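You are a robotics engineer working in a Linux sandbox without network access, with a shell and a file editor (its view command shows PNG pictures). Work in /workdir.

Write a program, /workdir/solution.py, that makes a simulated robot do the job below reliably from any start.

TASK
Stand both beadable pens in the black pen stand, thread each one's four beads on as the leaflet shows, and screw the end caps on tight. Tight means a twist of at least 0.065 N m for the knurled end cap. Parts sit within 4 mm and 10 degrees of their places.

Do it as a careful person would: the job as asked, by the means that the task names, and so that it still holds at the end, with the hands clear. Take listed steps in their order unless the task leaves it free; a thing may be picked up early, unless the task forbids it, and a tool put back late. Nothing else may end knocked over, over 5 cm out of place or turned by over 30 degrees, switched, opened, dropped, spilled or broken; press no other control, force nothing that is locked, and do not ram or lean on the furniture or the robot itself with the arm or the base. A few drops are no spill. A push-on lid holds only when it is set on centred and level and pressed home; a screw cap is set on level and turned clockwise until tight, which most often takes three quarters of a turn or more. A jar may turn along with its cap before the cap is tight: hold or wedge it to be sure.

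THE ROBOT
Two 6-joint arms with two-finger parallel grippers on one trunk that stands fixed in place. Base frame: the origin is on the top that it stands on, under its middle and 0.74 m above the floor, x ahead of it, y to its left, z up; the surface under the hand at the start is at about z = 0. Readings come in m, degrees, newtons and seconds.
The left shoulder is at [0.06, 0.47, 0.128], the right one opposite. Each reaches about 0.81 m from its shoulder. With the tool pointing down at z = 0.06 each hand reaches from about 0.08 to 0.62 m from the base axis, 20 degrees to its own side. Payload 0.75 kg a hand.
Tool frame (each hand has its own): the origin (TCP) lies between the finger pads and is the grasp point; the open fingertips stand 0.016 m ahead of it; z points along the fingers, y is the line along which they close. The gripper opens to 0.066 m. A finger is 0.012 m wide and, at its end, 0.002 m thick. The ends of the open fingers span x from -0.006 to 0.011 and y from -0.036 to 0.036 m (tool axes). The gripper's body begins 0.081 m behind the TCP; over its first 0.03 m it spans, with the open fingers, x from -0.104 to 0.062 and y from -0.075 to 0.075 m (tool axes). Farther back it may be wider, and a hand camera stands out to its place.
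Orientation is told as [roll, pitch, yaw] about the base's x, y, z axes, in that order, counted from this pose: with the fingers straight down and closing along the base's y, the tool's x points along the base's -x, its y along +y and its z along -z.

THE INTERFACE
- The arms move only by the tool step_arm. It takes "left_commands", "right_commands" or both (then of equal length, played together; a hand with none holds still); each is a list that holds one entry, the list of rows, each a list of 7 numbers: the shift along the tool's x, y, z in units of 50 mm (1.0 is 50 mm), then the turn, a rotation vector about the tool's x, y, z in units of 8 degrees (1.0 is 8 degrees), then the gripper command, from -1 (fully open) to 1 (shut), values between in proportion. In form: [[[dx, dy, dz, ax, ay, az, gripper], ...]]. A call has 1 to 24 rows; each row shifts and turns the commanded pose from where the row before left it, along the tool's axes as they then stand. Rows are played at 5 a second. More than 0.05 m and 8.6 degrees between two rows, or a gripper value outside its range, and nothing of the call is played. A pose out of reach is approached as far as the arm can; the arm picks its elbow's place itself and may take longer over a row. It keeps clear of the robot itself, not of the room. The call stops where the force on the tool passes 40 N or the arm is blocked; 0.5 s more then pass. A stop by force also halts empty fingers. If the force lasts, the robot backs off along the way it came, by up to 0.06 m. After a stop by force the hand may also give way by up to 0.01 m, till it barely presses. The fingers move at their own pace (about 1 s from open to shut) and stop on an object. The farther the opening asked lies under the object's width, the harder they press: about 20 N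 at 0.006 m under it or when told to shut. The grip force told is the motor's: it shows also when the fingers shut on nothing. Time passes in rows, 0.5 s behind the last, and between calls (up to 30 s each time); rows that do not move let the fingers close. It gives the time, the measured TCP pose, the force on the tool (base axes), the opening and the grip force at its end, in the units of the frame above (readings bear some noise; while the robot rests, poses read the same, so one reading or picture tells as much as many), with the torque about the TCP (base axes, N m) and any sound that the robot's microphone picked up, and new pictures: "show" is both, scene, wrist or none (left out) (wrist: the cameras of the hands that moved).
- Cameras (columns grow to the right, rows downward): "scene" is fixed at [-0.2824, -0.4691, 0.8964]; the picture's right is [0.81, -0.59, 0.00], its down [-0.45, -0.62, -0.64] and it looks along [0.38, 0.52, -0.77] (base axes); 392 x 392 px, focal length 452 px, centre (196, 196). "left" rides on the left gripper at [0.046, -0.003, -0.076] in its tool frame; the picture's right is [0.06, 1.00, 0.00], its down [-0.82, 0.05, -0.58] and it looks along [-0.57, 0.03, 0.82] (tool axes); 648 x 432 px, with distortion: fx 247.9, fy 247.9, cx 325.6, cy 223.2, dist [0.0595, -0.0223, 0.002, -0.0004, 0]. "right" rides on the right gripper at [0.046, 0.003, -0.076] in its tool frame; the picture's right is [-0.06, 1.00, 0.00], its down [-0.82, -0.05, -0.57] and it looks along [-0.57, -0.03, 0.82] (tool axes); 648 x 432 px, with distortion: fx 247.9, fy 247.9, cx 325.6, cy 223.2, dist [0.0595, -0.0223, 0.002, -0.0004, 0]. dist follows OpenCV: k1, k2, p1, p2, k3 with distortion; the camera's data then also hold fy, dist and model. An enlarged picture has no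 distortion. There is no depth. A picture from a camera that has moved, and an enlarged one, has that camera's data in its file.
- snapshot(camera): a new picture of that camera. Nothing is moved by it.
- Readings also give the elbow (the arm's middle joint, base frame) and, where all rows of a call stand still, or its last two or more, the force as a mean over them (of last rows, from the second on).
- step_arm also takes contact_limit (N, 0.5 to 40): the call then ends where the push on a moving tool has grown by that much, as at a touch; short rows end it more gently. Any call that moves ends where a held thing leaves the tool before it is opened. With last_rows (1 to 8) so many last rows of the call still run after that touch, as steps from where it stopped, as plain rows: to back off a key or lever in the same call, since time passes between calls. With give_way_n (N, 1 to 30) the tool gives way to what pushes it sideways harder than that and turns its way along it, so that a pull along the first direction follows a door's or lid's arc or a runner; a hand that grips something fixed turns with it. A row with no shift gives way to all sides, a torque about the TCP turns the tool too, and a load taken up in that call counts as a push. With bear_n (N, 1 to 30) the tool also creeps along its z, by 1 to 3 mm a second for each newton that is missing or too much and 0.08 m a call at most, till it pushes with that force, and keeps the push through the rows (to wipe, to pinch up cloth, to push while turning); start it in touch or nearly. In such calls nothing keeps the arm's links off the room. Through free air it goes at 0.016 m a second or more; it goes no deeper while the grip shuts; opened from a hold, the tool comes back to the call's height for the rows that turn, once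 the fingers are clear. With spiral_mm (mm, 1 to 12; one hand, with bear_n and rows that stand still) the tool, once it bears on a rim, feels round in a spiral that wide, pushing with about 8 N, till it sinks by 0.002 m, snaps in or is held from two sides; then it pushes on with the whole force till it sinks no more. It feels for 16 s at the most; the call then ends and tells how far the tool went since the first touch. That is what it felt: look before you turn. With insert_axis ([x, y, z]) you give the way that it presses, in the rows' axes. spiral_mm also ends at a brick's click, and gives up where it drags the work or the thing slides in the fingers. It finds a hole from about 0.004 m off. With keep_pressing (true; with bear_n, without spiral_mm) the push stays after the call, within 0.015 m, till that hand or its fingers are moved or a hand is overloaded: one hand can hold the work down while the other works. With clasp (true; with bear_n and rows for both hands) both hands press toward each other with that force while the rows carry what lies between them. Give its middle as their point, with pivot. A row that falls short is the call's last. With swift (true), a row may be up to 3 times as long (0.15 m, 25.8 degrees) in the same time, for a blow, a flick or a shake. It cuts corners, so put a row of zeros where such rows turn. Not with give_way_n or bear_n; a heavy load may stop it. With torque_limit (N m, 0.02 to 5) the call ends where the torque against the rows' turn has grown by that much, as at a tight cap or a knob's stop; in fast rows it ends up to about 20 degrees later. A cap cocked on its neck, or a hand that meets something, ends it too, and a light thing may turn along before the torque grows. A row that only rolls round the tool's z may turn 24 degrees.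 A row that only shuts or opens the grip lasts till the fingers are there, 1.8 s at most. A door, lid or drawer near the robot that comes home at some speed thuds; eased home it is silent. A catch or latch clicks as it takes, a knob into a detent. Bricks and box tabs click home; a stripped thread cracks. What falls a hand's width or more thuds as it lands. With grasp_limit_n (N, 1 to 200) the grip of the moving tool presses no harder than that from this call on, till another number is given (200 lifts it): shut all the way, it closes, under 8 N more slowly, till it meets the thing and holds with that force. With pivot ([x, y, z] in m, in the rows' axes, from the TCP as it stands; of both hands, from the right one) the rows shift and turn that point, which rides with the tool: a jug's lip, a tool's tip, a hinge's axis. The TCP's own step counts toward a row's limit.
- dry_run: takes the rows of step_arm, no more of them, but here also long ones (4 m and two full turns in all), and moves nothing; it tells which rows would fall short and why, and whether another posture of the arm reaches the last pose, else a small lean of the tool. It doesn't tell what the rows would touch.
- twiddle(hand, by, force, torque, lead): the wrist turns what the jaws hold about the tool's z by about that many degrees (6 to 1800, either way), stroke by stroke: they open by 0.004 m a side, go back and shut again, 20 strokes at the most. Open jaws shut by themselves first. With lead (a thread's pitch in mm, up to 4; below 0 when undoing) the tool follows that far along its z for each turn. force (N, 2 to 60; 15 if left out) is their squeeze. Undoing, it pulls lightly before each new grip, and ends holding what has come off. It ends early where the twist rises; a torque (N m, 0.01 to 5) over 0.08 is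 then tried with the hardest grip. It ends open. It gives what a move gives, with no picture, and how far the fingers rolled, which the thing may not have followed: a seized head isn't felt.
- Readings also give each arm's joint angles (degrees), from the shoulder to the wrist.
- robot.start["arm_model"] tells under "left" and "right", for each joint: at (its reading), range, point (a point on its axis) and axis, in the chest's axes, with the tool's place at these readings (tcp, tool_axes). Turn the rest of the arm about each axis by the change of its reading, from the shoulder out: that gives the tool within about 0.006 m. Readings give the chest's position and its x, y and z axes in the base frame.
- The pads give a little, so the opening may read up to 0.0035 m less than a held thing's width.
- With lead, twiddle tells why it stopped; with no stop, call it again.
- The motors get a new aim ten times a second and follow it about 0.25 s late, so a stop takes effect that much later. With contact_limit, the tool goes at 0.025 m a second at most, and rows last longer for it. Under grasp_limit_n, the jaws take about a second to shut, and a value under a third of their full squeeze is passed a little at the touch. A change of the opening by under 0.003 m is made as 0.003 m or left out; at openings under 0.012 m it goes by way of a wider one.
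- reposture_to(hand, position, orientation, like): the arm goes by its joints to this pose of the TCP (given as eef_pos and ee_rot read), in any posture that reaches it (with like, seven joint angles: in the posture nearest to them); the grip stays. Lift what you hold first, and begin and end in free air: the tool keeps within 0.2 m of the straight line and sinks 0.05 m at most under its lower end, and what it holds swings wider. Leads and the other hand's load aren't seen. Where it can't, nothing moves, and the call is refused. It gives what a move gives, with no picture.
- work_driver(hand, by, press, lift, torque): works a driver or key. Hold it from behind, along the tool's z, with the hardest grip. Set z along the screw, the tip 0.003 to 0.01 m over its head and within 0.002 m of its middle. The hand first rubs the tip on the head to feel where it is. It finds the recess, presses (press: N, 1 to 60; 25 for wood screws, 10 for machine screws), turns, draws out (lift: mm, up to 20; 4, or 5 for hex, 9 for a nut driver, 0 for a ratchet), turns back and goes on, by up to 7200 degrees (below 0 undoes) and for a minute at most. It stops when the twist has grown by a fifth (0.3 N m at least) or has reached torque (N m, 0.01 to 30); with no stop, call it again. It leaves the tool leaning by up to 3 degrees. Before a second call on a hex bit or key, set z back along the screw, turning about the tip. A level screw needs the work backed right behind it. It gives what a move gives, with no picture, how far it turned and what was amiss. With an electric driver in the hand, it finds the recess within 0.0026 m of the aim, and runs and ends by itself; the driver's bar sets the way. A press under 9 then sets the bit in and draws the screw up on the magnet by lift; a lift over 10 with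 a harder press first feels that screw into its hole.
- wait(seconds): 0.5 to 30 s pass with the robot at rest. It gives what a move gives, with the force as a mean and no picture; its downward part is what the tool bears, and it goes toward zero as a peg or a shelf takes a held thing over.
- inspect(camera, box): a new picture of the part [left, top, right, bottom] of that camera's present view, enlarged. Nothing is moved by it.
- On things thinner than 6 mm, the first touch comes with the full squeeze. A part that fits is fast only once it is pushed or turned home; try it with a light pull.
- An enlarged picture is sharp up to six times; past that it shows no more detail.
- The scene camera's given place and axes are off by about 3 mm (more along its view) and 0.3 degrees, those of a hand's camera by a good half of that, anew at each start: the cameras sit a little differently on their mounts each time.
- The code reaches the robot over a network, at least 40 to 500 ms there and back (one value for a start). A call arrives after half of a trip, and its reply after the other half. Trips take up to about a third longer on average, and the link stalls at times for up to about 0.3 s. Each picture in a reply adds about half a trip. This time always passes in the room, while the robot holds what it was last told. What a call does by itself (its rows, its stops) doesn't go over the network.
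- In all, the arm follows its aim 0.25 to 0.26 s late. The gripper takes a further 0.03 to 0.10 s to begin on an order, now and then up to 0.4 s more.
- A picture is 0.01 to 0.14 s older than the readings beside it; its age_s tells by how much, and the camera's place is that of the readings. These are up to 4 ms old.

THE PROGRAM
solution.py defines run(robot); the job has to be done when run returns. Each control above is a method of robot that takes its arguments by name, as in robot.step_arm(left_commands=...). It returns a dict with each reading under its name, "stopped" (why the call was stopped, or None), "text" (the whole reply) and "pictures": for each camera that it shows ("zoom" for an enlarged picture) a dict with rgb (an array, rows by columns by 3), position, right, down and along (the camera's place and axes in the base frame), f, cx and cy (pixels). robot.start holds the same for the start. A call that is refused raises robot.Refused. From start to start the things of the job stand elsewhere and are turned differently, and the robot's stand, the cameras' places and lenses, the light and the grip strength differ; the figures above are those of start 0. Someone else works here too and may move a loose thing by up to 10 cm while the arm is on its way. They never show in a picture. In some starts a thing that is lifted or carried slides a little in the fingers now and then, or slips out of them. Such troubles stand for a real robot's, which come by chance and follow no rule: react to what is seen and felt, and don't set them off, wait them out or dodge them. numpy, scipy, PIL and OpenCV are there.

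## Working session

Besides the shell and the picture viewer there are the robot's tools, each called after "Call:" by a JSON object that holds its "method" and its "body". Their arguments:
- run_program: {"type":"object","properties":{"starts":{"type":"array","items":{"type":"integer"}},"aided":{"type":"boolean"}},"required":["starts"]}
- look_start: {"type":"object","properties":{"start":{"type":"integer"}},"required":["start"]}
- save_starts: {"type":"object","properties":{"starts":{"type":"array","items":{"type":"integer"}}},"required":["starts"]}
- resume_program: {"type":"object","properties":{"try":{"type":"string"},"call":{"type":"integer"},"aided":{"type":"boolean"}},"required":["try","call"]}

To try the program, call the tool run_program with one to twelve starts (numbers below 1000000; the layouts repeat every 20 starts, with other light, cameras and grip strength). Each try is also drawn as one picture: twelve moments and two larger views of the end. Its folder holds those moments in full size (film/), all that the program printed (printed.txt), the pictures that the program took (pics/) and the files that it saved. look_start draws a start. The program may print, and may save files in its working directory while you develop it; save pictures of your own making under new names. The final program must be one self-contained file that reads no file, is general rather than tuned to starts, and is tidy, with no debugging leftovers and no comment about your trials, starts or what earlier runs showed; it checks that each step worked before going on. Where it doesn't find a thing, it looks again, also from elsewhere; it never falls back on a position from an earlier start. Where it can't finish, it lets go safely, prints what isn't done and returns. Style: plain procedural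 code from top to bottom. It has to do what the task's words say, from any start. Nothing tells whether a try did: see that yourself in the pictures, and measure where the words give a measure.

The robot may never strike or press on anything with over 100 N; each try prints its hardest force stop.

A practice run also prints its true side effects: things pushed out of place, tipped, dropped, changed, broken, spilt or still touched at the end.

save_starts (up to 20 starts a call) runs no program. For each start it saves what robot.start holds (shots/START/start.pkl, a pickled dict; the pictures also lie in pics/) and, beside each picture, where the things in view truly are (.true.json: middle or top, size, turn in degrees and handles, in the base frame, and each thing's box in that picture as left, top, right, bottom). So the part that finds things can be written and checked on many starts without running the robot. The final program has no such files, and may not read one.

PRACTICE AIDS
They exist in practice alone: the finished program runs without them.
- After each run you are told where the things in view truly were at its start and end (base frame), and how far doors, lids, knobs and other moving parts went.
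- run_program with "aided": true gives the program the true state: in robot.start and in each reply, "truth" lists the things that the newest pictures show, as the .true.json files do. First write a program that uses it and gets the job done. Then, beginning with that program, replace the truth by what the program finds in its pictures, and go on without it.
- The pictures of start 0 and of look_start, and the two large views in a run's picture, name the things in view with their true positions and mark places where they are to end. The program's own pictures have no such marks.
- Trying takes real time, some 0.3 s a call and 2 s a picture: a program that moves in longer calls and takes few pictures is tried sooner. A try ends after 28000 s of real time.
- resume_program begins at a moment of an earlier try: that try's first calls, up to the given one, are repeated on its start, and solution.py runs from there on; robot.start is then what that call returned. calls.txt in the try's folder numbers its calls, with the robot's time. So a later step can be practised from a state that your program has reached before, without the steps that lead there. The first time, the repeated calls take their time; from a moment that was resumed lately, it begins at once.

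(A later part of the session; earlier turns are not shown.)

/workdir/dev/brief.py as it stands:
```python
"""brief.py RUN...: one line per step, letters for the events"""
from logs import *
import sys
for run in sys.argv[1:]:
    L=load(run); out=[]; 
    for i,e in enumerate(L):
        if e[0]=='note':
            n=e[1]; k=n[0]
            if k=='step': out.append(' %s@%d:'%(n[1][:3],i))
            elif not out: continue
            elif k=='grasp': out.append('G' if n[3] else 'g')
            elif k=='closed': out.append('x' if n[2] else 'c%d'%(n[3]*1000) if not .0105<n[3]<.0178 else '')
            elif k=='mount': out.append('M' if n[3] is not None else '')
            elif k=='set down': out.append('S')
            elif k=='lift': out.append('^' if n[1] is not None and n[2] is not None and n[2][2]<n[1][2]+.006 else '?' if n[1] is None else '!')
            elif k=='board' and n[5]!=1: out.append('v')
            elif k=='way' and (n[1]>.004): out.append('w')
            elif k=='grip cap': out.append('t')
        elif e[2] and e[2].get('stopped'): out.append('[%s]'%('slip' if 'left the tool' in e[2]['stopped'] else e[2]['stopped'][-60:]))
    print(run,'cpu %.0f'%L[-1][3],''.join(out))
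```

Call:
{"method": "run_program", "body": {"starts": [1000,1001,1002,1003,1004,1005,1006,1007,1008,1009,1010,1011], "aided": true}}

```text
start 1000: the program ran to its end; ended at 1075 s after 672 calls; force stops 0; side effects: none; picture: runs/039_start1000/film.png
truly, at the start (base frame, m): black pen stand middle [0.121, 0.001, 0.024], turned -95.0 degrees; pink beadable pen middle [0.158, 0.185, 0.078], turned -90.0 degrees; red round bead middle [0.123, 0.206, 0.014], turned 73.0 degrees; teal beadable pen middle [0.158, -0.195, 0.078], turned -90.0 degrees; blue round bead middle [0.168, 0.274, 0.008], turned -170.0 degrees; yellow faceted bead middle [0.076, 0.253, 0.013], turned 33.0 degrees; knurled end cap middle [0.055, 0.15, 0.013], turned 29.0 degrees; pink t-shirt middle [0.362, -0.461, 0.026], its own corners (two of the hem, then the upper outer ends) [[0.38, -0.468, 0.001], [0.346, -0.41, 0.001], [0.324, -0.374, 0.005], [0.429, -0.534, 0.001]], the middle of its top edge [0.362, -0.346, 0.001], 24% lying open; bead board middle [0.1, 0.185, 0.025], turned -90.0 degrees
truly, at the end (base frame, m): black pen stand middle [0.121, 0.001, 0.024], turned -95.0 degrees; pink beadable pen middle [0.125, 0.041, 0.076], turned 172.0 degrees; purple round bead middle [0.125, 0.041, 0.089], turned -65.0 degrees; gold spacer bead middle [0.125, 0.041, 0.101], turned -77.0 degrees; white faceted bead middle [0.125, 0.04, 0.112], turned -25.0 degrees; red round bead middle [0.125, 0.041, 0.127], turned 8.0 degrees; teal beadable pen middle [0.118, -0.039, 0.076], turned -98.0 degrees; knurled end cap middle [0.125, 0.041, 0.142], turned -49.0 degrees; pink t-shirt middle [0.362, -0.461, 0.026], its own corners (two of the hem, then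 the upper outer ends) [[0.38, -0.468, 0.001], [0.346, -0.41, 0.001], [0.324, -0.374, 0.005], [0.429, -0.534, 0.001]], the middle of its top edge [0.362, -0.346, 0.001], 24% lying open; bead board middle [0.101, -0.195, 0.025], turned -90.0 degrees; bead board middle [0.1, 0.185, 0.025], turned -90.0 degrees
Both pens are beaded and their caps are tight.

start 1001: the program ran to its end; ended at 995 s after 727 calls; force stops 0; side effects: none; picture: runs/039_start1001/film.png
truly, at the start (base frame, m): black pen stand middle [0.248, -0.017, 0.024], turned 94.0 degrees; pink beadable pen middle [0.258, 0.185, 0.078], turned -90.0 degrees; purple round bead middle [0.156, -0.298, 0.008], turned 25.0 degrees; gold spacer bead middle [0.101, 0.202, 0.004], turned -1.0 degrees; white faceted bead middle [0.097, -0.284, 0.008], turned -39.0 degrees; red round bead middle [0.23, 0.237, 0.014], turned -86.0 degrees; teal beadable pen middle [0.258, -0.195, 0.078], turned -90.0 degrees; blue round bead middle [0.185, 0.254, 0.014], turned -121.0 degrees; yellow faceted bead middle [0.141, 0.261, 0.013], turned 75.0 degrees; silver spacer bead middle [0.299, -0.123, 0.004], turned 13.0 degrees; green round bead middle [0.264, -0.257, 0.014], turned 162.0 degrees; knurled end cap middle [0.159, 0.171, 0.013], turned 10.0 degrees; knurled end cap middle [0.112, -0.223, 0.013], turned 89.0 degrees; beaded pens leaflet middle [0.461, -0.016, 0.133], turned -94.0 degrees; bead board middle [0.2, 0.185, 0.025], turned -90.0 degrees; bead board middle [0.2, -0.195, 0.025], turned -90.0 degrees
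truly, at the end (base frame, m): black pen stand middle [0.248, -0.017, 0.024], turned 94.0 degrees; pink beadable pen middle [0.245, 0.023, 0.076], turned -179.0 degrees; purple round bead middle [0.245, 0.023, 0.089], turned -32.0 degrees; gold spacer bead middle [0.245, 0.023, 0.101], turned -74.0 degrees; white faceted bead middle [0.245, 0.023, 0.112], turned 18.0 degrees; red round bead middle [0.245, 0.023, 0.127], turned 128.0 degrees; teal beadable pen middle [0.251, -0.057, 0.076], turned -86.0 degrees; silver spacer bead middle [0.252, -0.057, 0.115], turned 169.0 degrees; green round bead middle [0.251, -0.057, 0.127], turned 169.0 degrees; knurled end cap middle [0.245, 0.023, 0.142], turned 13.0 degrees; knurled end cap middle [0.251, -0.057, 0.142], turned 34.0 degrees; pink t-shirt middle [0.462, -0.461, 0.026], its own corners (two of the hem, then the upper outer ends) [[0.48, -0.468, 0.001], [0.446, -0.41, 0.001], [0.424, -0.374, 0.005], [0.529, -0.534, 0.001]], the middle of its top edge [0.462, -0.346, 0.001], 24% lying open; bead board middle [0.201, -0.193, 0.025], turned -90.0 degrees; bead board middle [0.199, 0.186, 0.025], turned -90.0 degrees
Both pens are beaded and their caps are tight.

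start 1002: the program ran to its end; ended at 873 s after 691 calls; force stops 0; side effects: none; picture: runs/039_start1002/film.png
truly, at the start (base frame, m): black pen stand middle [0.218, -0.021, 0.024], turned -91.0 degrees; pink beadable pen middle [0.258, 0.185, 0.078], turned -90.0 degrees; purple round bead middle [0.14, -0.143, 0.014], turned -90.0 degrees; gold spacer bead middle [0.183, 0.273, 0.004], turned 146.0 degrees; white faceted bead middle [0.244, -0.125, 0.013], turned -125.0 degrees; red round bead middle [0.257, 0.235, 0.014], turned -162.0 degrees; teal beadable pen middle [0.258, -0.195, 0.078], turned -90.0 degrees; blue round bead middle [0.253, 0.096, 0.008], turned -111.0 degrees; yellow faceted bead middle [0.323, 0.184, 0.007], turned 114.0 degrees; silver spacer bead middle [0.25, -0.253, 0.01], turned 79.0 degrees; green round bead middle [0.182, -0.205, 0.014], turned -115.0 degrees; knurled end cap middle [0.226, 0.175, 0.013], turned 100.0 degrees; knurled end cap middle [0.195, -0.264, 0.013], turned 22.0 degrees; beaded pens leaflet middle [0.466, 0.079, 0.133], turned -94.0 degrees; bead board middle [0.2, 0.185, 0.025], turned -90.0 degrees; bead board middle [0.2, -0.195, 0.025], turned -90.0 degrees
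truly, at the end (base frame, m): black pen stand middle [0.218, -0.021, 0.024], turned -91.0 degrees; pink beadable pen middle [0.219, 0.019, 0.076], turned 175.0 degrees; purple round bead middle [0.218, 0.019, 0.089], turned 59.0 degrees; gold spacer bead middle [0.218, 0.02, 0.101], turned 159.0 degrees; white faceted bead middle [0.218, 0.019, 0.112], turned 133.0 degrees; red round bead middle [0.218, 0.019, 0.127], turned -152.0 degrees; teal beadable pen middle [0.218, -0.061, 0.076], turned -4.0 degrees; yellow faceted bead middle [0.219, -0.061, 0.104], turned -42.0 degrees; knurled end cap middle [0.219, 0.019, 0.142], turned 1.0 degrees; knurled end cap middle [0.218, -0.061, 0.142], turned 2.0 degrees; pink t-shirt middle [0.462, -0.461, 0.026], its own corners (two of the hem, then the upper outer ends) [[0.48, -0.468, 0.001], [0.446, -0.41, 0.001], [0.424, -0.374, 0.005], [0.529, -0.534, 0.001]], the middle of its top edge [0.462, -0.346, 0.001], 24% lying open; bead board middle [0.2, -0.196, 0.025], turned -90.0 degrees; bead board middle [0.2, 0.186, 0.025], turned -90.0 degrees
Both pens are beaded and their caps are tight.

start 1003: the program ran to its end; ended at 948 s after 699 calls; force stops 0; side effects: none; picture: runs/039_start1003/film.png
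truly, at the start (base frame, m): black pen stand middle [0.157, -0.042, 0.024], turned -101.0 degrees; pink beadable pen middle [0.208, 0.135, 0.078], turned -90.0 degrees; purple round bead middle [0.15, -0.222, 0.014], turned 45.0 degrees; gold spacer bead middle [0.172, 0.206, 0.01], turned 94.0 degrees; white faceted bead middle [0.142, -0.317, 0.013], turned 165.0 degrees; red round bead middle [0.213, 0.179, 0.014], turned 123.0 degrees; teal beadable pen middle [0.208, -0.245, 0.078], turned -90.0 degrees; blue round bead middle [0.104, 0.102, 0.014], turned 31.0 degrees; yellow faceted bead middle [0.227, 0.078, 0.013], turned 121.0 degrees; silver spacer bead middle [0.234, -0.178, 0.01], turned -81.0 degrees; green round bead middle [0.035, -0.191, 0.008], turned -115.0 degrees; knurled end cap middle [0.176, 0.081, 0.013], turned 149.0 degrees; knurled end cap middle [0.137, -0.263, 0.013], turned 96.0 degrees; pink t-shirt middle [0.412, -0.511, 0.026], its own corners (two of the hem, then the upper outer ends) [[0.43, -0.518, 0.001], [0.396, -0.46, 0.001], [0.374, -0.424, 0.006], [0.479, -0.584, 0.001]], the middle of its top edge [0.412, -0.396, 0.005], 24% lying open; beaded pens leaflet middle [0.397, -0.183, 0.133], turned -98.0 degrees; bead board middle [0.15, -0.245, 0.025], turned -90.0 degrees
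truly, at the end (base frame, m): black pen stand middle [0.157, -0.042, 0.024], turned -101.0 degrees; pink beadable pen middle [0.164, -0.003, 0.076], turned 167.0 degrees; purple round bead middle [0.165, -0.003, 0.089], turned 114.0 degrees; gold spacer bead middle [0.165, -0.003, 0.101], turned 83.0 degrees; white faceted bead middle [0.165, -0.003, 0.112], turned -35.0 degrees; red round bead middle [0.165, -0.003, 0.127], turned 127.0 degrees; teal beadable pen middle [0.15, -0.082, 0.076], turned 76.0 degrees; blue round bead middle [0.15, -0.082, 0.089], turned -2.0 degrees; yellow faceted bead middle [0.15, -0.082, 0.104], turned 95.0 degrees; green round bead middle [0.15, -0.082, 0.127], turned -149.0 degrees; knurled end cap middle [0.15, -0.082, 0.142], turned -29.0 degrees; knurled end cap middle [0.164, -0.003, 0.142], turned 30.0 degrees; pink t-shirt middle [0.412, -0.511, 0.026], its own corners (two of the hem, then the upper outer ends) [[0.43, -0.518, 0.001], [0.396, -0.46, 0.001], [0.374, -0.424, 0.006], [0.479, -0.584, 0.001]], the middle of its top edge [0.412, -0.396, 0.005], 24% lying open; bead board middle [0.15, -0.246, 0.025], turned -90.0 degrees; beaded pens leaflet middle [0.397, -0.183, 0.133], turned -98.0 degrees
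Both pens are beaded and their caps are tight.

start 1004: the program ran to its end; ended at 990 s after 792 calls; force stops 0; side effects: none; picture: runs/039_start1004/film.png
truly, at the start (base frame, m): black pen stand middle [0.265, -0.04, 0.024], turned -84.0 degrees; pink beadable pen middle [0.308, 0.135, 0.078], turned -90.0 degrees; purple round bead middle [0.276, -0.216, 0.014], turned 7.0 degrees; gold spacer bead middle [0.344, 0.221, 0.004], turned -157.0 degrees; white faceted bead middle [0.299, -0.305, 0.013], turned -113.0 degrees; red round bead middle [0.292, 0.066, 0.014], turned -163.0 degrees; teal beadable pen middle [0.308, -0.245, 0.078], turned -90.0 degrees; blue round bead middle [0.244, 0.093, 0.014], turned 112.0 degrees; yellow faceted bead middle [0.163, 0.16, 0.013], turned 61.0 degrees; silver spacer bead middle [0.311, -0.198, 0.01], turned -104.0 degrees; green round bead middle [0.255, -0.286, 0.014], turned -68.0 degrees; knurled end cap middle [0.342, 0.043, 0.007], turned -139.0 degrees; knurled end cap middle [0.144, -0.221, 0.007], turned -82.0 degrees; bead board middle [0.25, 0.135, 0.025], turned -90.0 degrees; beaded pens leaflet middle [0.505, -0.024, 0.133], turned -83.0 degrees; bead board middle [0.25, -0.245, 0.025], turned -90.0 degrees
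truly, at the end (base frame, m): black pen stand middle [0.265, -0.04, 0.024], turned -84.0 degrees; pink beadable pen middle [0.261, -0.001, 0.076], turned -177.0 degrees; purple round bead middle [0.262, -0.001, 0.089], turned 118.0 degrees; gold spacer bead middle [0.261, 0.0, 0.101], turned 82.0 degrees; white faceted bead middle [0.262, -0.001, 0.112], turned 59.0 degrees; red round bead middle [0.262, -0.001, 0.127], turned -167.0 degrees; teal beadable pen middle [0.269, -0.08, 0.076], turned -84.0 degrees; blue round bead middle [0.269, -0.081, 0.089], turned 84.0 degrees; silver spacer bead middle [0.269, -0.08, 0.115], turned -142.0 degrees; green round bead middle [0.269, -0.081, 0.127], turned -10.0 degrees; knurled end cap middle [0.269, -0.08, 0.142], turned 107.0 degrees; knurled end cap middle [0.261, -0.001, 0.142], turned 83.0 degrees; bead board middle [0.249, -0.246, 0.025], turned -90.0 degrees; pink t-shirt middle [0.512, -0.511, 0.026], its own corners (two of the hem, then the upper outer ends) [[0.53, -0.518, 0.001], [0.496, -0.46, 0.001], [0.474, -0.424, 0.005], [0.579, -0.584, 0.001]], the middle of its top edge [0.511, -0.396, 0.001], 24% lying open; bead board middle [0.25, 0.135, 0.025], turned -90.0 degrees
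Both pens are beaded and their caps are tight.

start 1005: the program ran to its end; ended at 972 s after 736 calls; force stops 0; side effects: none; picture: runs/039_start1005/film.png
truly, at the start (base frame, m): black pen stand middle [0.227, -0.051, 0.024], turned -76.0 degrees; pink beadable pen middle [0.258, 0.135, 0.078], turned -90.0 degrees; teal beadable pen middle [0.258, -0.245, 0.078], turned -90.0 degrees; pink t-shirt middle [0.462, -0.511, 0.026], its own corners (two of the hem, then the upper outer ends) [[0.48, -0.518, 0.001], [0.446, -0.46, 0.001], [0.424, -0.424, 0.005], [0.529, -0.584, 0.001]], the middle of its top edge [0.462, -0.396, 0.001], 24% lying open; folded teal t-shirt middle [0.396, 0.828, 0.031], turned -89.0 degrees; beaded pens leaflet middle [0.454, -0.147, 0.133], turned -97.0 degrees; folded purple t-shirt middle [0.403, 0.829, 0.01], turned -91.0 degrees; bead board middle [0.2, -0.245, 0.025], turned -90.0 degrees; bead board middle [0.2, 0.135, 0.025], turned -90.0 degrees
truly, at the end (base frame, m): black pen stand middle [0.227, -0.051, 0.024], turned -76.0 degrees; pink beadable pen middle [0.218, -0.013, 0.076], turned -170.0 degrees; purple round bead middle [0.217, -0.013, 0.089], turned 105.0 degrees; gold spacer bead middle [0.218, -0.013, 0.101], turned 161.0 degrees; white faceted bead middle [0.217, -0.013, 0.112], turned -126.0 degrees; red round bead middle [0.217, -0.013, 0.127], turned -114.0 degrees; teal beadable pen middle [0.236, -0.09, 0.076], turned -80.0 degrees; knurled end cap middle [0.218, -0.013, 0.142], turned 110.0 degrees; pink t-shirt middle [0.462, -0.511, 0.026], its own corners (two of the hem, then the upper outer ends) [[0.48, -0.518, 0.001], [0.446, -0.46, 0.001], [0.424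, -0.424, 0.005], [0.529, -0.584, 0.001]], the middle of its top edge [0.462, -0.396, 0.001], 24% lying open; bead board middle [0.2, -0.245, 0.025], turned -90.0 degrees; beaded pens leaflet middle [0.454, -0.147, 0.133], turned -97.0 degrees
Both pens are beaded and their caps are tight.

start 1006: the program ran to its end; ended at 1150 s after 937 calls; force stops 0; side effects: none; picture: runs/039_start1006/film.png
truly, at the start (base frame, m): black pen stand middle [0.221, -0.011, 0.024], turned -87.0 degrees; pink beadable pen middle [0.258, 0.185, 0.078], turned -90.0 degrees; purple round bead middle [0.116, -0.245, 0.014], turned -79.0 degrees; gold spacer bead middle [0.237, 0.222, 0.01], turned -164.0 degrees; white faceted bead middle [0.13, -0.153, 0.013], turned 34.0 degrees; red round bead middle [0.203, 0.202, 0.014], turned -21.0 degrees; teal beadable pen middle [0.258, -0.195, 0.078], turned -90.0 degrees; blue round bead middle [0.165, 0.192, 0.014], turned 94.0 degrees; yellow faceted bead middle [0.189, 0.274, 0.007], turned 106.0 degrees; silver spacer bead middle [0.217, -0.106, 0.007], turned -5.0 degrees; green round bead middle [0.272, -0.149, 0.014], turned -35.0 degrees; knurled end cap middle [0.231, 0.094, 0.007], turned 3.0 degrees; knurled end cap middle [0.101, -0.214, 0.007], turned -178.0 degrees; beaded pens leaflet middle [0.432, -0.111, 0.133], turned -93.0 degrees; bead board middle [0.2, -0.195, 0.025], turned -90.0 degrees; bead board middle [0.2, 0.185, 0.025], turned -90.0 degrees
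truly, at the end (base frame, m): 
Not done: the job stopped at the step 'cap' for the pink pen.

start 1007: the program ran to its end; ended at 1000 s after 778 calls; force stops 0; side effects: none; picture: runs/039_start1007/film.png
truly, at the start (base frame, m): black pen stand middle [0.157, 0.002, 0.024], turned -88.0 degrees; pink beadable pen middle [0.208, 0.185, 0.078], turned -90.0 degrees; purple round bead middle [0.083, -0.319, 0.008], turned -4.0 degrees; white faceted bead middle [0.17, -0.123, 0.013], turned -90.0 degrees; red round bead middle [0.082, 0.25, 0.014], turned 128.0 degrees; teal beadable pen middle [0.208, -0.195, 0.078], turned -90.0 degrees; yellow faceted bead middle [0.073, 0.17, 0.013], turned -166.0 degrees; silver spacer bead middle [0.234, -0.137, 0.01], turned -42.0 degrees; green round bead middle [0.198, -0.295, 0.008], turned 85.0 degrees; knurled end cap middle [0.098, -0.19, 0.013], turned 98.0 degrees; pink t-shirt middle [0.412, -0.461, 0.026], its own corners (two of the hem, then the upper outer ends) [[0.43, -0.468, 0.001], [0.396, -0.41, 0.001], [0.374, -0.374, 0.005], [0.479, -0.534, 0.001]], the middle of its top edge [0.412, -0.346, 0.001], 24% lying open; bead board middle [0.15, -0.195, 0.025], turned -90.0 degrees; beaded pens leaflet middle [0.429, -0.057, 0.133], turned -89.0 degrees; bead board middle [0.15, 0.185, 0.025], turned -90.0 degrees; folded teal t-shirt middle [0.346, 0.878, 0.031], turned -89.0 degrees
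truly, at the end (base frame, m): black pen stand middle [0.157, 0.002, 0.024], turned -88.0 degrees; pink beadable pen middle [0.156, 0.042, 0.076], turned 180.0 degrees; purple round bead middle [0.156, 0.042, 0.089], turned -153.0 degrees; gold spacer bead middle [0.156, 0.042, 0.101], turned -2.0 degrees; white faceted bead middle [0.156, 0.042, 0.112], turned -176.0 degrees; red round bead middle [0.156, 0.042, 0.127], turned 121.0 degrees; teal beadable pen middle [0.159, -0.038, 0.076], turned -1.0 degrees; knurled end cap middle [0.159, -0.038, 0.142], turned 107.0 degrees; knurled end cap middle [0.156, 0.042, 0.142], turned -42.0 degrees; pink t-shirt middle [0.412, -0.461, 0.026], its own corners (two of the hem, then the upper outer ends) [[0.43, -0.468, 0.001], [0.396, -0.41, 0.001], [0.374, -0.374, 0.005], [0.479, -0.534, 0.001]], the middle of its top edge [0.412, -0.346, 0.001], 24% lying open; bead board middle [0.15, -0.195, 0.025], turned -90.0 degrees; bead board middle [0.149, 0.188, 0.025], turned -89.0 degrees
Both pens are beaded and their caps are tight.

start 1008: the program ran to its end; ended at 498 s after 362 calls; force stops 0; side effects: none; picture: runs/039_start1008/film.png
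truly, at the start (base frame, m): black pen stand middle [0.222, -0.006, 0.024], turned -87.0 degrees; pink beadable pen middle [0.258, 0.185, 0.078], turned -90.0 degrees; purple round bead middle [0.257, -0.086, 0.008], turned -147.0 degrees; gold spacer bead middle [0.277, 0.263, 0.01], turned 100.0 degrees; white faceted bead middle [0.219, -0.284, 0.007], turned 44.0 degrees; red round bead middle [0.117, 0.225, 0.014], turned 62.0 degrees; teal beadable pen middle [0.258, -0.195, 0.078], turned -90.0 degrees; blue round bead middle [0.215, 0.279, 0.008], turned -40.0 degrees; yellow faceted bead middle [0.227, 0.152, 0.013], turned 171.0 degrees; silver spacer bead middle [0.273, -0.268, 0.01], turned -44.0 degrees; green round bead middle [0.19, -0.222, 0.014], turned 112.0 degrees; knurled end cap middle [0.248, 0.097, 0.007], turned -18.0 degrees; knurled end cap middle [0.144, -0.217, 0.013], turned -96.0 degrees; beaded pens leaflet middle [0.46, 0.044, 0.133], turned -79.0 degrees; bead board middle [0.2, 0.185, 0.025], turned -90.0 degrees; bead board middle [0.2, -0.195, 0.025], turned -90.0 degrees
truly, at the end (base frame, m): black pen stand middle [0.222, -0.006, 0.024], turned -87.0 degrees; pink beadable pen middle [0.22, 0.034, 0.076], turned -177.0 degrees; purple round bead middle [0.257, -0.086, 0.008], turned -147.0 degrees; gold spacer bead middle [0.276, 0.264, 0.01], turned 100.0 degrees; white faceted bead middle [0.219, -0.285, 0.007], turned 44.0 degrees; red round bead middle [0.116, 0.225, 0.014], turned 62.0 degrees; teal beadable pen middle [0.224, -0.046, 0.076], turned 3.0 degrees; blue round bead middle [0.172, 0.491, 0.008], turned -173.0 degrees; yellow faceted bead middle [0.227, 0.153, 0.013], turned 171.0 degrees; silver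 spacer bead middle [0.272, -0.269, 0.01], turned -44.0 degrees; green round bead middle [0.19, -0.222, 0.014], turned 112.0 degrees; knurled end cap middle [0.248, 0.097, 0.007], turned -18.0 degrees; knurled end cap middle [0.143, -0.217, 0.013], turned -97.0 degrees; pink t-shirt middle [0.462, -0.461, 0.026], its own corners (two of the hem, then the upper outer ends) [[0.48, -0.468, 0.001], [0.446, -0.41, 0.001], [0.424, -0.374, 0.005], [0.529, -0.534, 0.001]], the middle of its top edge [0.462, -0.346, 0.001], 24% lying open; bead board middle [0.199, -0.196, 0.025], turned -90.0 degrees; bead board middle [0.2, 0.186, 0.025], turned -90.0 degrees
Not done: the job stopped at the step 'blue' for the teal pen.

start 1009: the program ran to its end; ended at 1068 s after 881 calls; force stops 0; side effects: none; picture: runs/039_start1009/film.png
truly, at the start (base frame, m): black pen stand middle [0.177, 0.004, 0.024], turned -99.0 degrees; pink beadable pen middle [0.208, 0.185, 0.078], turned -90.0 degrees; gold spacer bead middle [0.172, 0.239, 0.01], turned -132.0 degrees; red round bead middle [0.13, 0.26, 0.014], turned -173.0 degrees; teal beadable pen middle [0.208, -0.195, 0.078], turned -90.0 degrees; blue round bead middle [0.133, 0.199, 0.014], turned -172.0 degrees; yellow faceted bead middle [0.229, 0.275, 0.007], turned 164.0 degrees; pink t-shirt middle [0.412, -0.461, 0.026], its own corners (two of the hem, then the upper outer ends) [[0.43, -0.468, 0.001], [0.396, -0.41, 0.001], [0.374, -0.374, 0.005], [0.479, -0.534, 0.001]], the middle of its top edge [0.412, -0.346, 0.001], 24% lying open; bead board middle [0.15, -0.195, 0.025], turned -90.0 degrees
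truly, at the end (base frame, m): black pen stand middle [0.177, 0.004, 0.024], turned -99.0 degrees; pink beadable pen middle [0.183, 0.043, 0.076], turned 168.0 degrees; purple round bead middle [0.183, 0.044, 0.089], turned 93.0 degrees; gold spacer bead middle [0.183, 0.044, 0.101], turned -116.0 degrees; white faceted bead middle [0.183, 0.044, 0.112], turned -125.0 degrees; red round bead middle [0.183, 0.044, 0.127], turned -168.0 degrees; teal beadable pen middle [0.171, -0.036, 0.076], turned -10.0 degrees; blue round bead middle [0.17, -0.036, 0.089], turned 47.0 degrees; green round bead middle [0.171, -0.036, 0.127], turned 3.0 degrees; knurled end cap middle [0.171, -0.036, 0.142], turned -35.0 degrees; knurled end cap middle [0.183, 0.043, 0.142], turned -66.0 degrees; pink t-shirt middle [0.412, -0.461, 0.026], its own corners (two of the hem, then the upper outer ends) [[0.43, -0.468, 0.001], [0.396, -0.41, 0.001], [0.374, -0.374, 0.005], [0.479, -0.534, 0.001]], the middle of its top edge [0.412, -0.346, 0.001], 24% lying open; bead board middle [0.15, -0.195, 0.025], turned -90.0 degrees; bead board middle [0.15, 0.185, 0.025], turned -90.0 degrees
Both pens are beaded and their caps are tight.

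start 1010: the program ran to its end; ended at 548 s after 320 calls; force stops 0; side effects: none; picture: runs/039_start1010/film.png
truly, at the start (base frame, m): black pen stand middle [0.246, -0.069, 0.024], turned 112.0 degrees; pink beadable pen middle [0.258, 0.135, 0.078], turned -90.0 degrees; purple round bead middle [0.303, -0.279, 0.008], turned 24.0 degrees; white faceted bead middle [0.127, -0.218, 0.013], turned 93.0 degrees; red round bead middle [0.234, 0.094, 0.014], turned 177.0 degrees; teal beadable pen middle [0.258, -0.245, 0.078], turned -90.0 degrees; blue round bead middle [0.173, 0.045, 0.008], turned -6.0 degrees; yellow faceted bead middle [0.193, 0.103, 0.013], turned -158.0 degrees; silver spacer bead middle [0.138, -0.277, 0.01], turned 1.0 degrees; green round bead middle [0.221, -0.187, 0.014], turned 179.0 degrees; knurled end cap middle [0.122, -0.337, 0.007], turned 179.0 degrees; pink t-shirt middle [0.462, -0.511, 0.026], its own corners (two of the hem, then the upper outer ends) [[0.48, -0.518, 0.001], [0.446, -0.46, 0.001], [0.424, -0.424, 0.005], [0.529, -0.584, 0.001]], the middle of its top edge [0.461, -0.396, 0.001], 24% lying open; beaded pens leaflet middle [0.443, -0.163, 0.133], turned -90.0 degrees; bead board middle [0.2, -0.245, 0.025], turned -90.0 degrees; folded teal t-shirt middle [0.397, 0.828, 0.031], turned -90.0 degrees; folded purple t-shirt middle [0.404, 0.829, 0.01], turned -91.0 degrees
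truly, at the end (base frame, m): black pen stand middle [0.246, -0.069, 0.024], turned 112.0 degrees; pink beadable pen middle [0.231, -0.032, 0.076], turned -158.0 degrees; purple round bead middle [0.231, -0.032, 0.089], turned -97.0 degrees; gold spacer bead middle [0.297, 0.046, 0.004], turned -73.0 degrees; white faceted bead middle [0.126, -0.218, 0.013], turned 93.0 degrees; red round bead middle [0.221, 0.086, 0.014], turned 162.0 degrees; teal beadable pen middle [0.261, -0.106, 0.076], turned -68.0 degrees; blue round bead middle [0.261, -0.106, 0.089], turned -35.0 degrees; yellow faceted bead middle [0.19, 0.094, 0.014], turned -173.0 degrees; silver spacer bead middle [0.137, -0.277, 0.01], turned 1.0 degrees; green round bead middle [0.22, -0.187, 0.014], turned 179.0 degrees; knurled end cap middle [0.122, -0.337, 0.007], turned 179.0 degrees; pink t-shirt middle [0.462, -0.511, 0.026], its own corners (two of the hem, then the upper outer ends) [[0.48, -0.518, 0.001], [0.446, -0.46, 0.001], [0.424, -0.424, 0.005], [0.529, -0.584, 0.001]], the middle of its top edge [0.461, -0.396, 0.001], 24% lying open; bead board middle [0.199, -0.245, 0.025], turned -90.0 degrees; beaded pens leaflet middle [0.443, -0.163, 0.133], turned -90.0 degrees
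Not done: the job stopped at the step 'yellow' for the teal pen.

start 1011: the program ran to its end; ended at 1046 s after 738 calls; force stops 0; side effects: none; picture: runs/039_start1011/film.png
truly, at the start (base frame, m): black pen stand middle [0.214, -0.047, 0.024], turned -88.0 degrees; pink beadable pen middle [0.258, 0.135, 0.078], turned -90.0 degrees; purple round bead middle [0.194, -0.209, 0.014], turned -49.0 degrees; gold spacer bead middle [0.289, 0.108, 0.01], turned 5.0 degrees; white faceted bead middle [0.178, -0.247, 0.013], turned -147.0 degrees; red round bead middle [0.152, 0.186, 0.014], turned -138.0 degrees; teal beadable pen middle [0.258, -0.245, 0.078], turned -90.0 degrees; blue round bead middle [0.101, 0.121, 0.008], turned 11.0 degrees; yellow faceted bead middle [0.231, 0.098, 0.013], turned -58.0 degrees; silver spacer bead middle [0.298, -0.272, 0.004], turned -167.0 degrees; green round bead middle [0.15, -0.208, 0.014], turned 51.0 degrees; knurled end cap middle [0.193, 0.175, 0.013], turned -105.0 degrees; knurled end cap middle [0.14, -0.297, 0.013], turned -90.0 degrees; pink t-shirt middle [0.462, -0.511, 0.026], its own corners (two of the hem, then the upper outer ends) [[0.48, -0.518, 0.001], [0.446, -0.46, 0.001], [0.424, -0.424, 0.005], [0.529, -0.584, 0.001]], the middle of its top edge [0.462, -0.396, 0.001], 24% lying open; bead board middle [0.2, -0.245, 0.025], turned -90.0 degrees; beaded pens leaflet middle [0.469, -0.021, 0.133], turned -99.0 degrees
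truly, at the end (base frame, m): black pen stand middle [0.214, -0.047, 0.024], turned -88.0 degrees; pink beadable pen middle [0.213, -0.007, 0.076], turned 178.0 degrees; purple round bead middle [0.212, -0.008, 0.089], turned -26.0 degrees; gold spacer bead middle [0.213, -0.007, 0.101], turned 117.0 degrees; white faceted bead middle [0.212, -0.008, 0.112], turned 62.0 degrees; red round bead middle [0.212, -0.007, 0.127], turned 172.0 degrees; teal beadable pen middle [0.215, -0.087, 0.076], turned -1.0 degrees; blue round bead middle [0.215, -0.088, 0.089], turned -90.0 degrees; yellow faceted bead middle [0.216, -0.088, 0.104], turned -63.0 degrees; green round bead middle [0.215, -0.088, 0.127], turned 11.0 degrees; knurled end cap middle [0.213, -0.007, 0.142], turned 77.0 degrees; knurled end cap middle [0.215, -0.087, 0.142], turned -116.0 degrees; pink t-shirt middle [0.462, -0.511, 0.026], its own corners (two of the hem, then the upper outer ends) [[0.48, -0.518, 0.001], [0.446, -0.46, 0.001], [0.424, -0.424, 0.005], [0.529, -0.584, 0.001]], the middle of its top edge [0.462, -0.396, 0.001], 24% lying open; bead board middle [0.198, -0.248, 0.025], turned -90.0 degrees
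Both pens are beaded and their caps are tight.
```

```bash
cd /workdir/dev; python3 brief.py ../runs/039_start10* | cut -c1-330; python3 show.py 039_start1008 255 800 -,trim,spot,way,lower,pen,board | cut -c1-150 | head -60
```

```text
../runs/039_start1000 cpu 53  pin@130:GM tea@198:GM blu@272:GM pur@345:GM yel@418:GM gol@492:GM sil@569:GM whi@646:GM gre@721:GM red@795:GM cap@866:GMtttt cap@1094:GMtttt
../runs/039_start1001 cpu 78  pin@127:GM tea@196:GM blu@268:GM pur@359:GM yel@431:GM gol@509:GM sil@586:GM whi@665:GSGvGM gre@837:GM red@909:GM cap@984:GMtttt cap@1216:GMtttt
../runs/039_start1002 cpu 71  pin@132:GM tea@205:GM blu@276:GM pur@356:G^M yel@432:vvGM gol@600:GM sil@663:GM whi@727:GM gre@795:GM red@865:GM cap@941:GMtttt cap@1154:GMtttt
../runs/039_start1003 cpu 49  pin@133:GM tea@217:GM blu@289:GM pur@359:G^M yel@434:GM gol@510:GM sil@593:GM whi@679:GM gre@746:GM red@818:GM cap@890:GMtttt cap@1122:G^Mtttt
../runs/039_start1004 cpu 66  pin@129:GM tea@197:GM blu@269:G^M pur@347:GM yel@422:GM gol@520:GM sil@600:GM whi@689:GMM gre@803:GM red@877:GM cap@954:GSGSGMtttt cap@1281:GMtttt
../runs/039_start1005 cpu 65  pin@130:GM tea@200:GM blu@270:GM pur@341:GM yel@410:GM gol@489:GM sil@567:G^M whi@652:GM gre@734:GM red@801:GM cap@876:vGMtttt cap@1142:vGSGMtttt
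../runs/039_start1006 cpu 134  pin@132:GM tea@200:GM blu@290:GM pur@376:GM yel@469:GM gol@544:GM sil@617:GSGM whi@735:G^M gre@812:GM red@884:G^M cap@968:GS[slip]SSGMtttt cap@1235:vGvGvGvGvGvGvGvGvGSGvGvGv
../runs/039_start1007 cpu 94  pin@136:GM tea@199:GM blu@275:GM pur@347:GSGM yel@472:GM gol@544:Gc0vGM sil@685:GM whi@767:GM gre@850:GM red@920:G^M cap@997:GMtttt cap@1242:G^MMtttt
../runs/039_start1008 cpu 147  pin@129:GM tea@204:GM blu@287:GM[slip]vvvvvvvvvvvvvvvvvvggggggggggg
../runs/039_start1009 cpu 115  pin@132:GM tea@198:GM blu@284:G^M pur@369:GM yel@446:GM gol@515:GM sil@590:vvvvvvvvvGS[slip]SSvvGM whi@1001:GM gre@1071:GM red@1165:GM cap@1262:GMtttt cap@1507:GMtttt
../runs/039_start1010 cpu 58  pin@131:GM tea@199:GM blu@265:GM pur@335:GM yel@404:G!vG!vG!vG!
../runs/039_start1011 cpu 61  pin@135:GM tea@227:GM blu@302:GM pur@382:G^M yel@463:GM gol@542:GM sil@617:vGM whi@750:GM gre@821:GM red@903:G^M cap@990:G^Mtttt cap@1217:G^Mtttt
285 c153 t211 found pen teal guess (222.2 -41.6 48.0) t0/az0 -> (221.9 -41.7 47.6) t0/az16 roll 3 share 0.73 sunk True
287 c153 t211 step blue teal
293 c156 t219 examine blue (209.6 279.4 9.0) {'round': 35}
296 c157 t219 examined blue (209.1 279.4 9.8) t71/az-90 hole 0.92
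297 c157 t219 grasp blue cost 3.07 left (209.1 277.0 19.9) yaw90 p-30 open 32
302 c160 t224 sight blue moved (0.1 0.2 -0.5) t71/az-90->t70/az-91 score 95 share 0.88 blue
309 c163 t227 closed blue False w15.9 (3.4 -1.0 10.2) lean41 skew-0
312 c165 t229 sight blue moved (-1.3 0.2 0.7) t71/az-91->t71/az-91 score 77 share 0.91 blue
313 c165 t229 load blue (2.8 1.3 9.7) lean41 skew-0 w15.9
315 c165 t229 mount blue left yaw180 p41 holds True
317 t231 STOP step_arm stopped in row 5 (left hand): the held thing left the tool; the commanded pose is now the measured one
319 c166 t231 mount blue left None holds False
321 c166 t231 LOST blue (213.2 270.3 164.1)
447 t309 STOP step_arm None
449 t310 STOP step_arm None
451 t310 STOP step_arm None
559 t376 STOP step_arm None
563 t382 STOP step_arm None
565 t383 STOP step_arm None
592 t408 STOP step_arm None
596 t414 STOP step_arm None
598 t415 STOP step_arm None
631 c330 t435 examine blue (163.8 490.0 9.0) {'round': 29}
634 c331 t435 examined blue (164.8 490.2 10.9) t90/az-82 hole 0.71
635 c331 t435 grasp blue cost inf NONE
639 c333 t440 examine blue (164.8 490.2 10.9) {'round': 29}
642 c334 t440 examined blue (165.1 490.4 11.1) t90/az-82 hole 0.71
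643 c334 t440 grasp blue cost inf NONE
647 c336 t445 examine blue (165.1 490.4 11.1) {'round': 35}
650 c337 t445 examined blue (164.9 490.2 10.9) t90/az-82 hole 0.71
651 c337 t445 grasp blue cost inf NONE
655 c339 t450 examine blue (164.9 490.2 10.9) {'round': 33}
658 c340 t450 examined blue (164.9 490.4 10.7) t90/az-82 hole 0.71
659 c340 t450 grasp blue cost inf NONE
663 c342 t456 examine blue (164.9 490.4 10.7) {'round': 31}
666 c343 t456 examined blue (164.8 490.5 10.9) t90/az-82 hole 0.71
667 c343 t456 grasp blue cost inf NONE
671 c345 t461 examine blue (164.8 490.5 10.9) {'round': 29}
674 c346 t461 examined blue (165.0 490.2 11.1) t90/az-82 hole 0.71
675 c346 t461 grasp blue cost inf NONE
679 c348 t467 examine blue (165.0 490.2 11.1) {'round': 28}
682 c349 t467 examined blue (164.8 490.1 10.9) t90/az-82 hole 0.71
683 c349 t467 grasp blue cost inf NONE
687 c351 t472 examine blue (164.8 490.1 10.9) {'round': 30}
690 c352 t472 examined blue (164.8 490.3 11.1) t90/az-82 hole 0.71
691 c352 t472 grasp blue cost inf NONE
695 c354 t478 examine blue (164.8 490.3 11.1) {'round': 33}
698 c355 t478 examined blue (164.9 490.1 11.0) t90/az-82 hole 0.71
699 c355 t478 grasp blue cost inf NONE
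703 c357 t483 examine blue (164.9 490.1 11.0) {'round': 30}
706 c358 t483 examined blue (165.0 490.2 11.0) t90/az-82 hole 0.71
707 c358 t483 grasp blue cost inf NONE
711 c360 t489 examine blue (165.0 490.2 11.0) {'round': 32}
714 c361 t489 examined blue (164.9 490.3 11.0) t90/az-82 hole 0.71
715 c361 t489 grasp blue cost inf NONE
cpu 147 pictures 197
```

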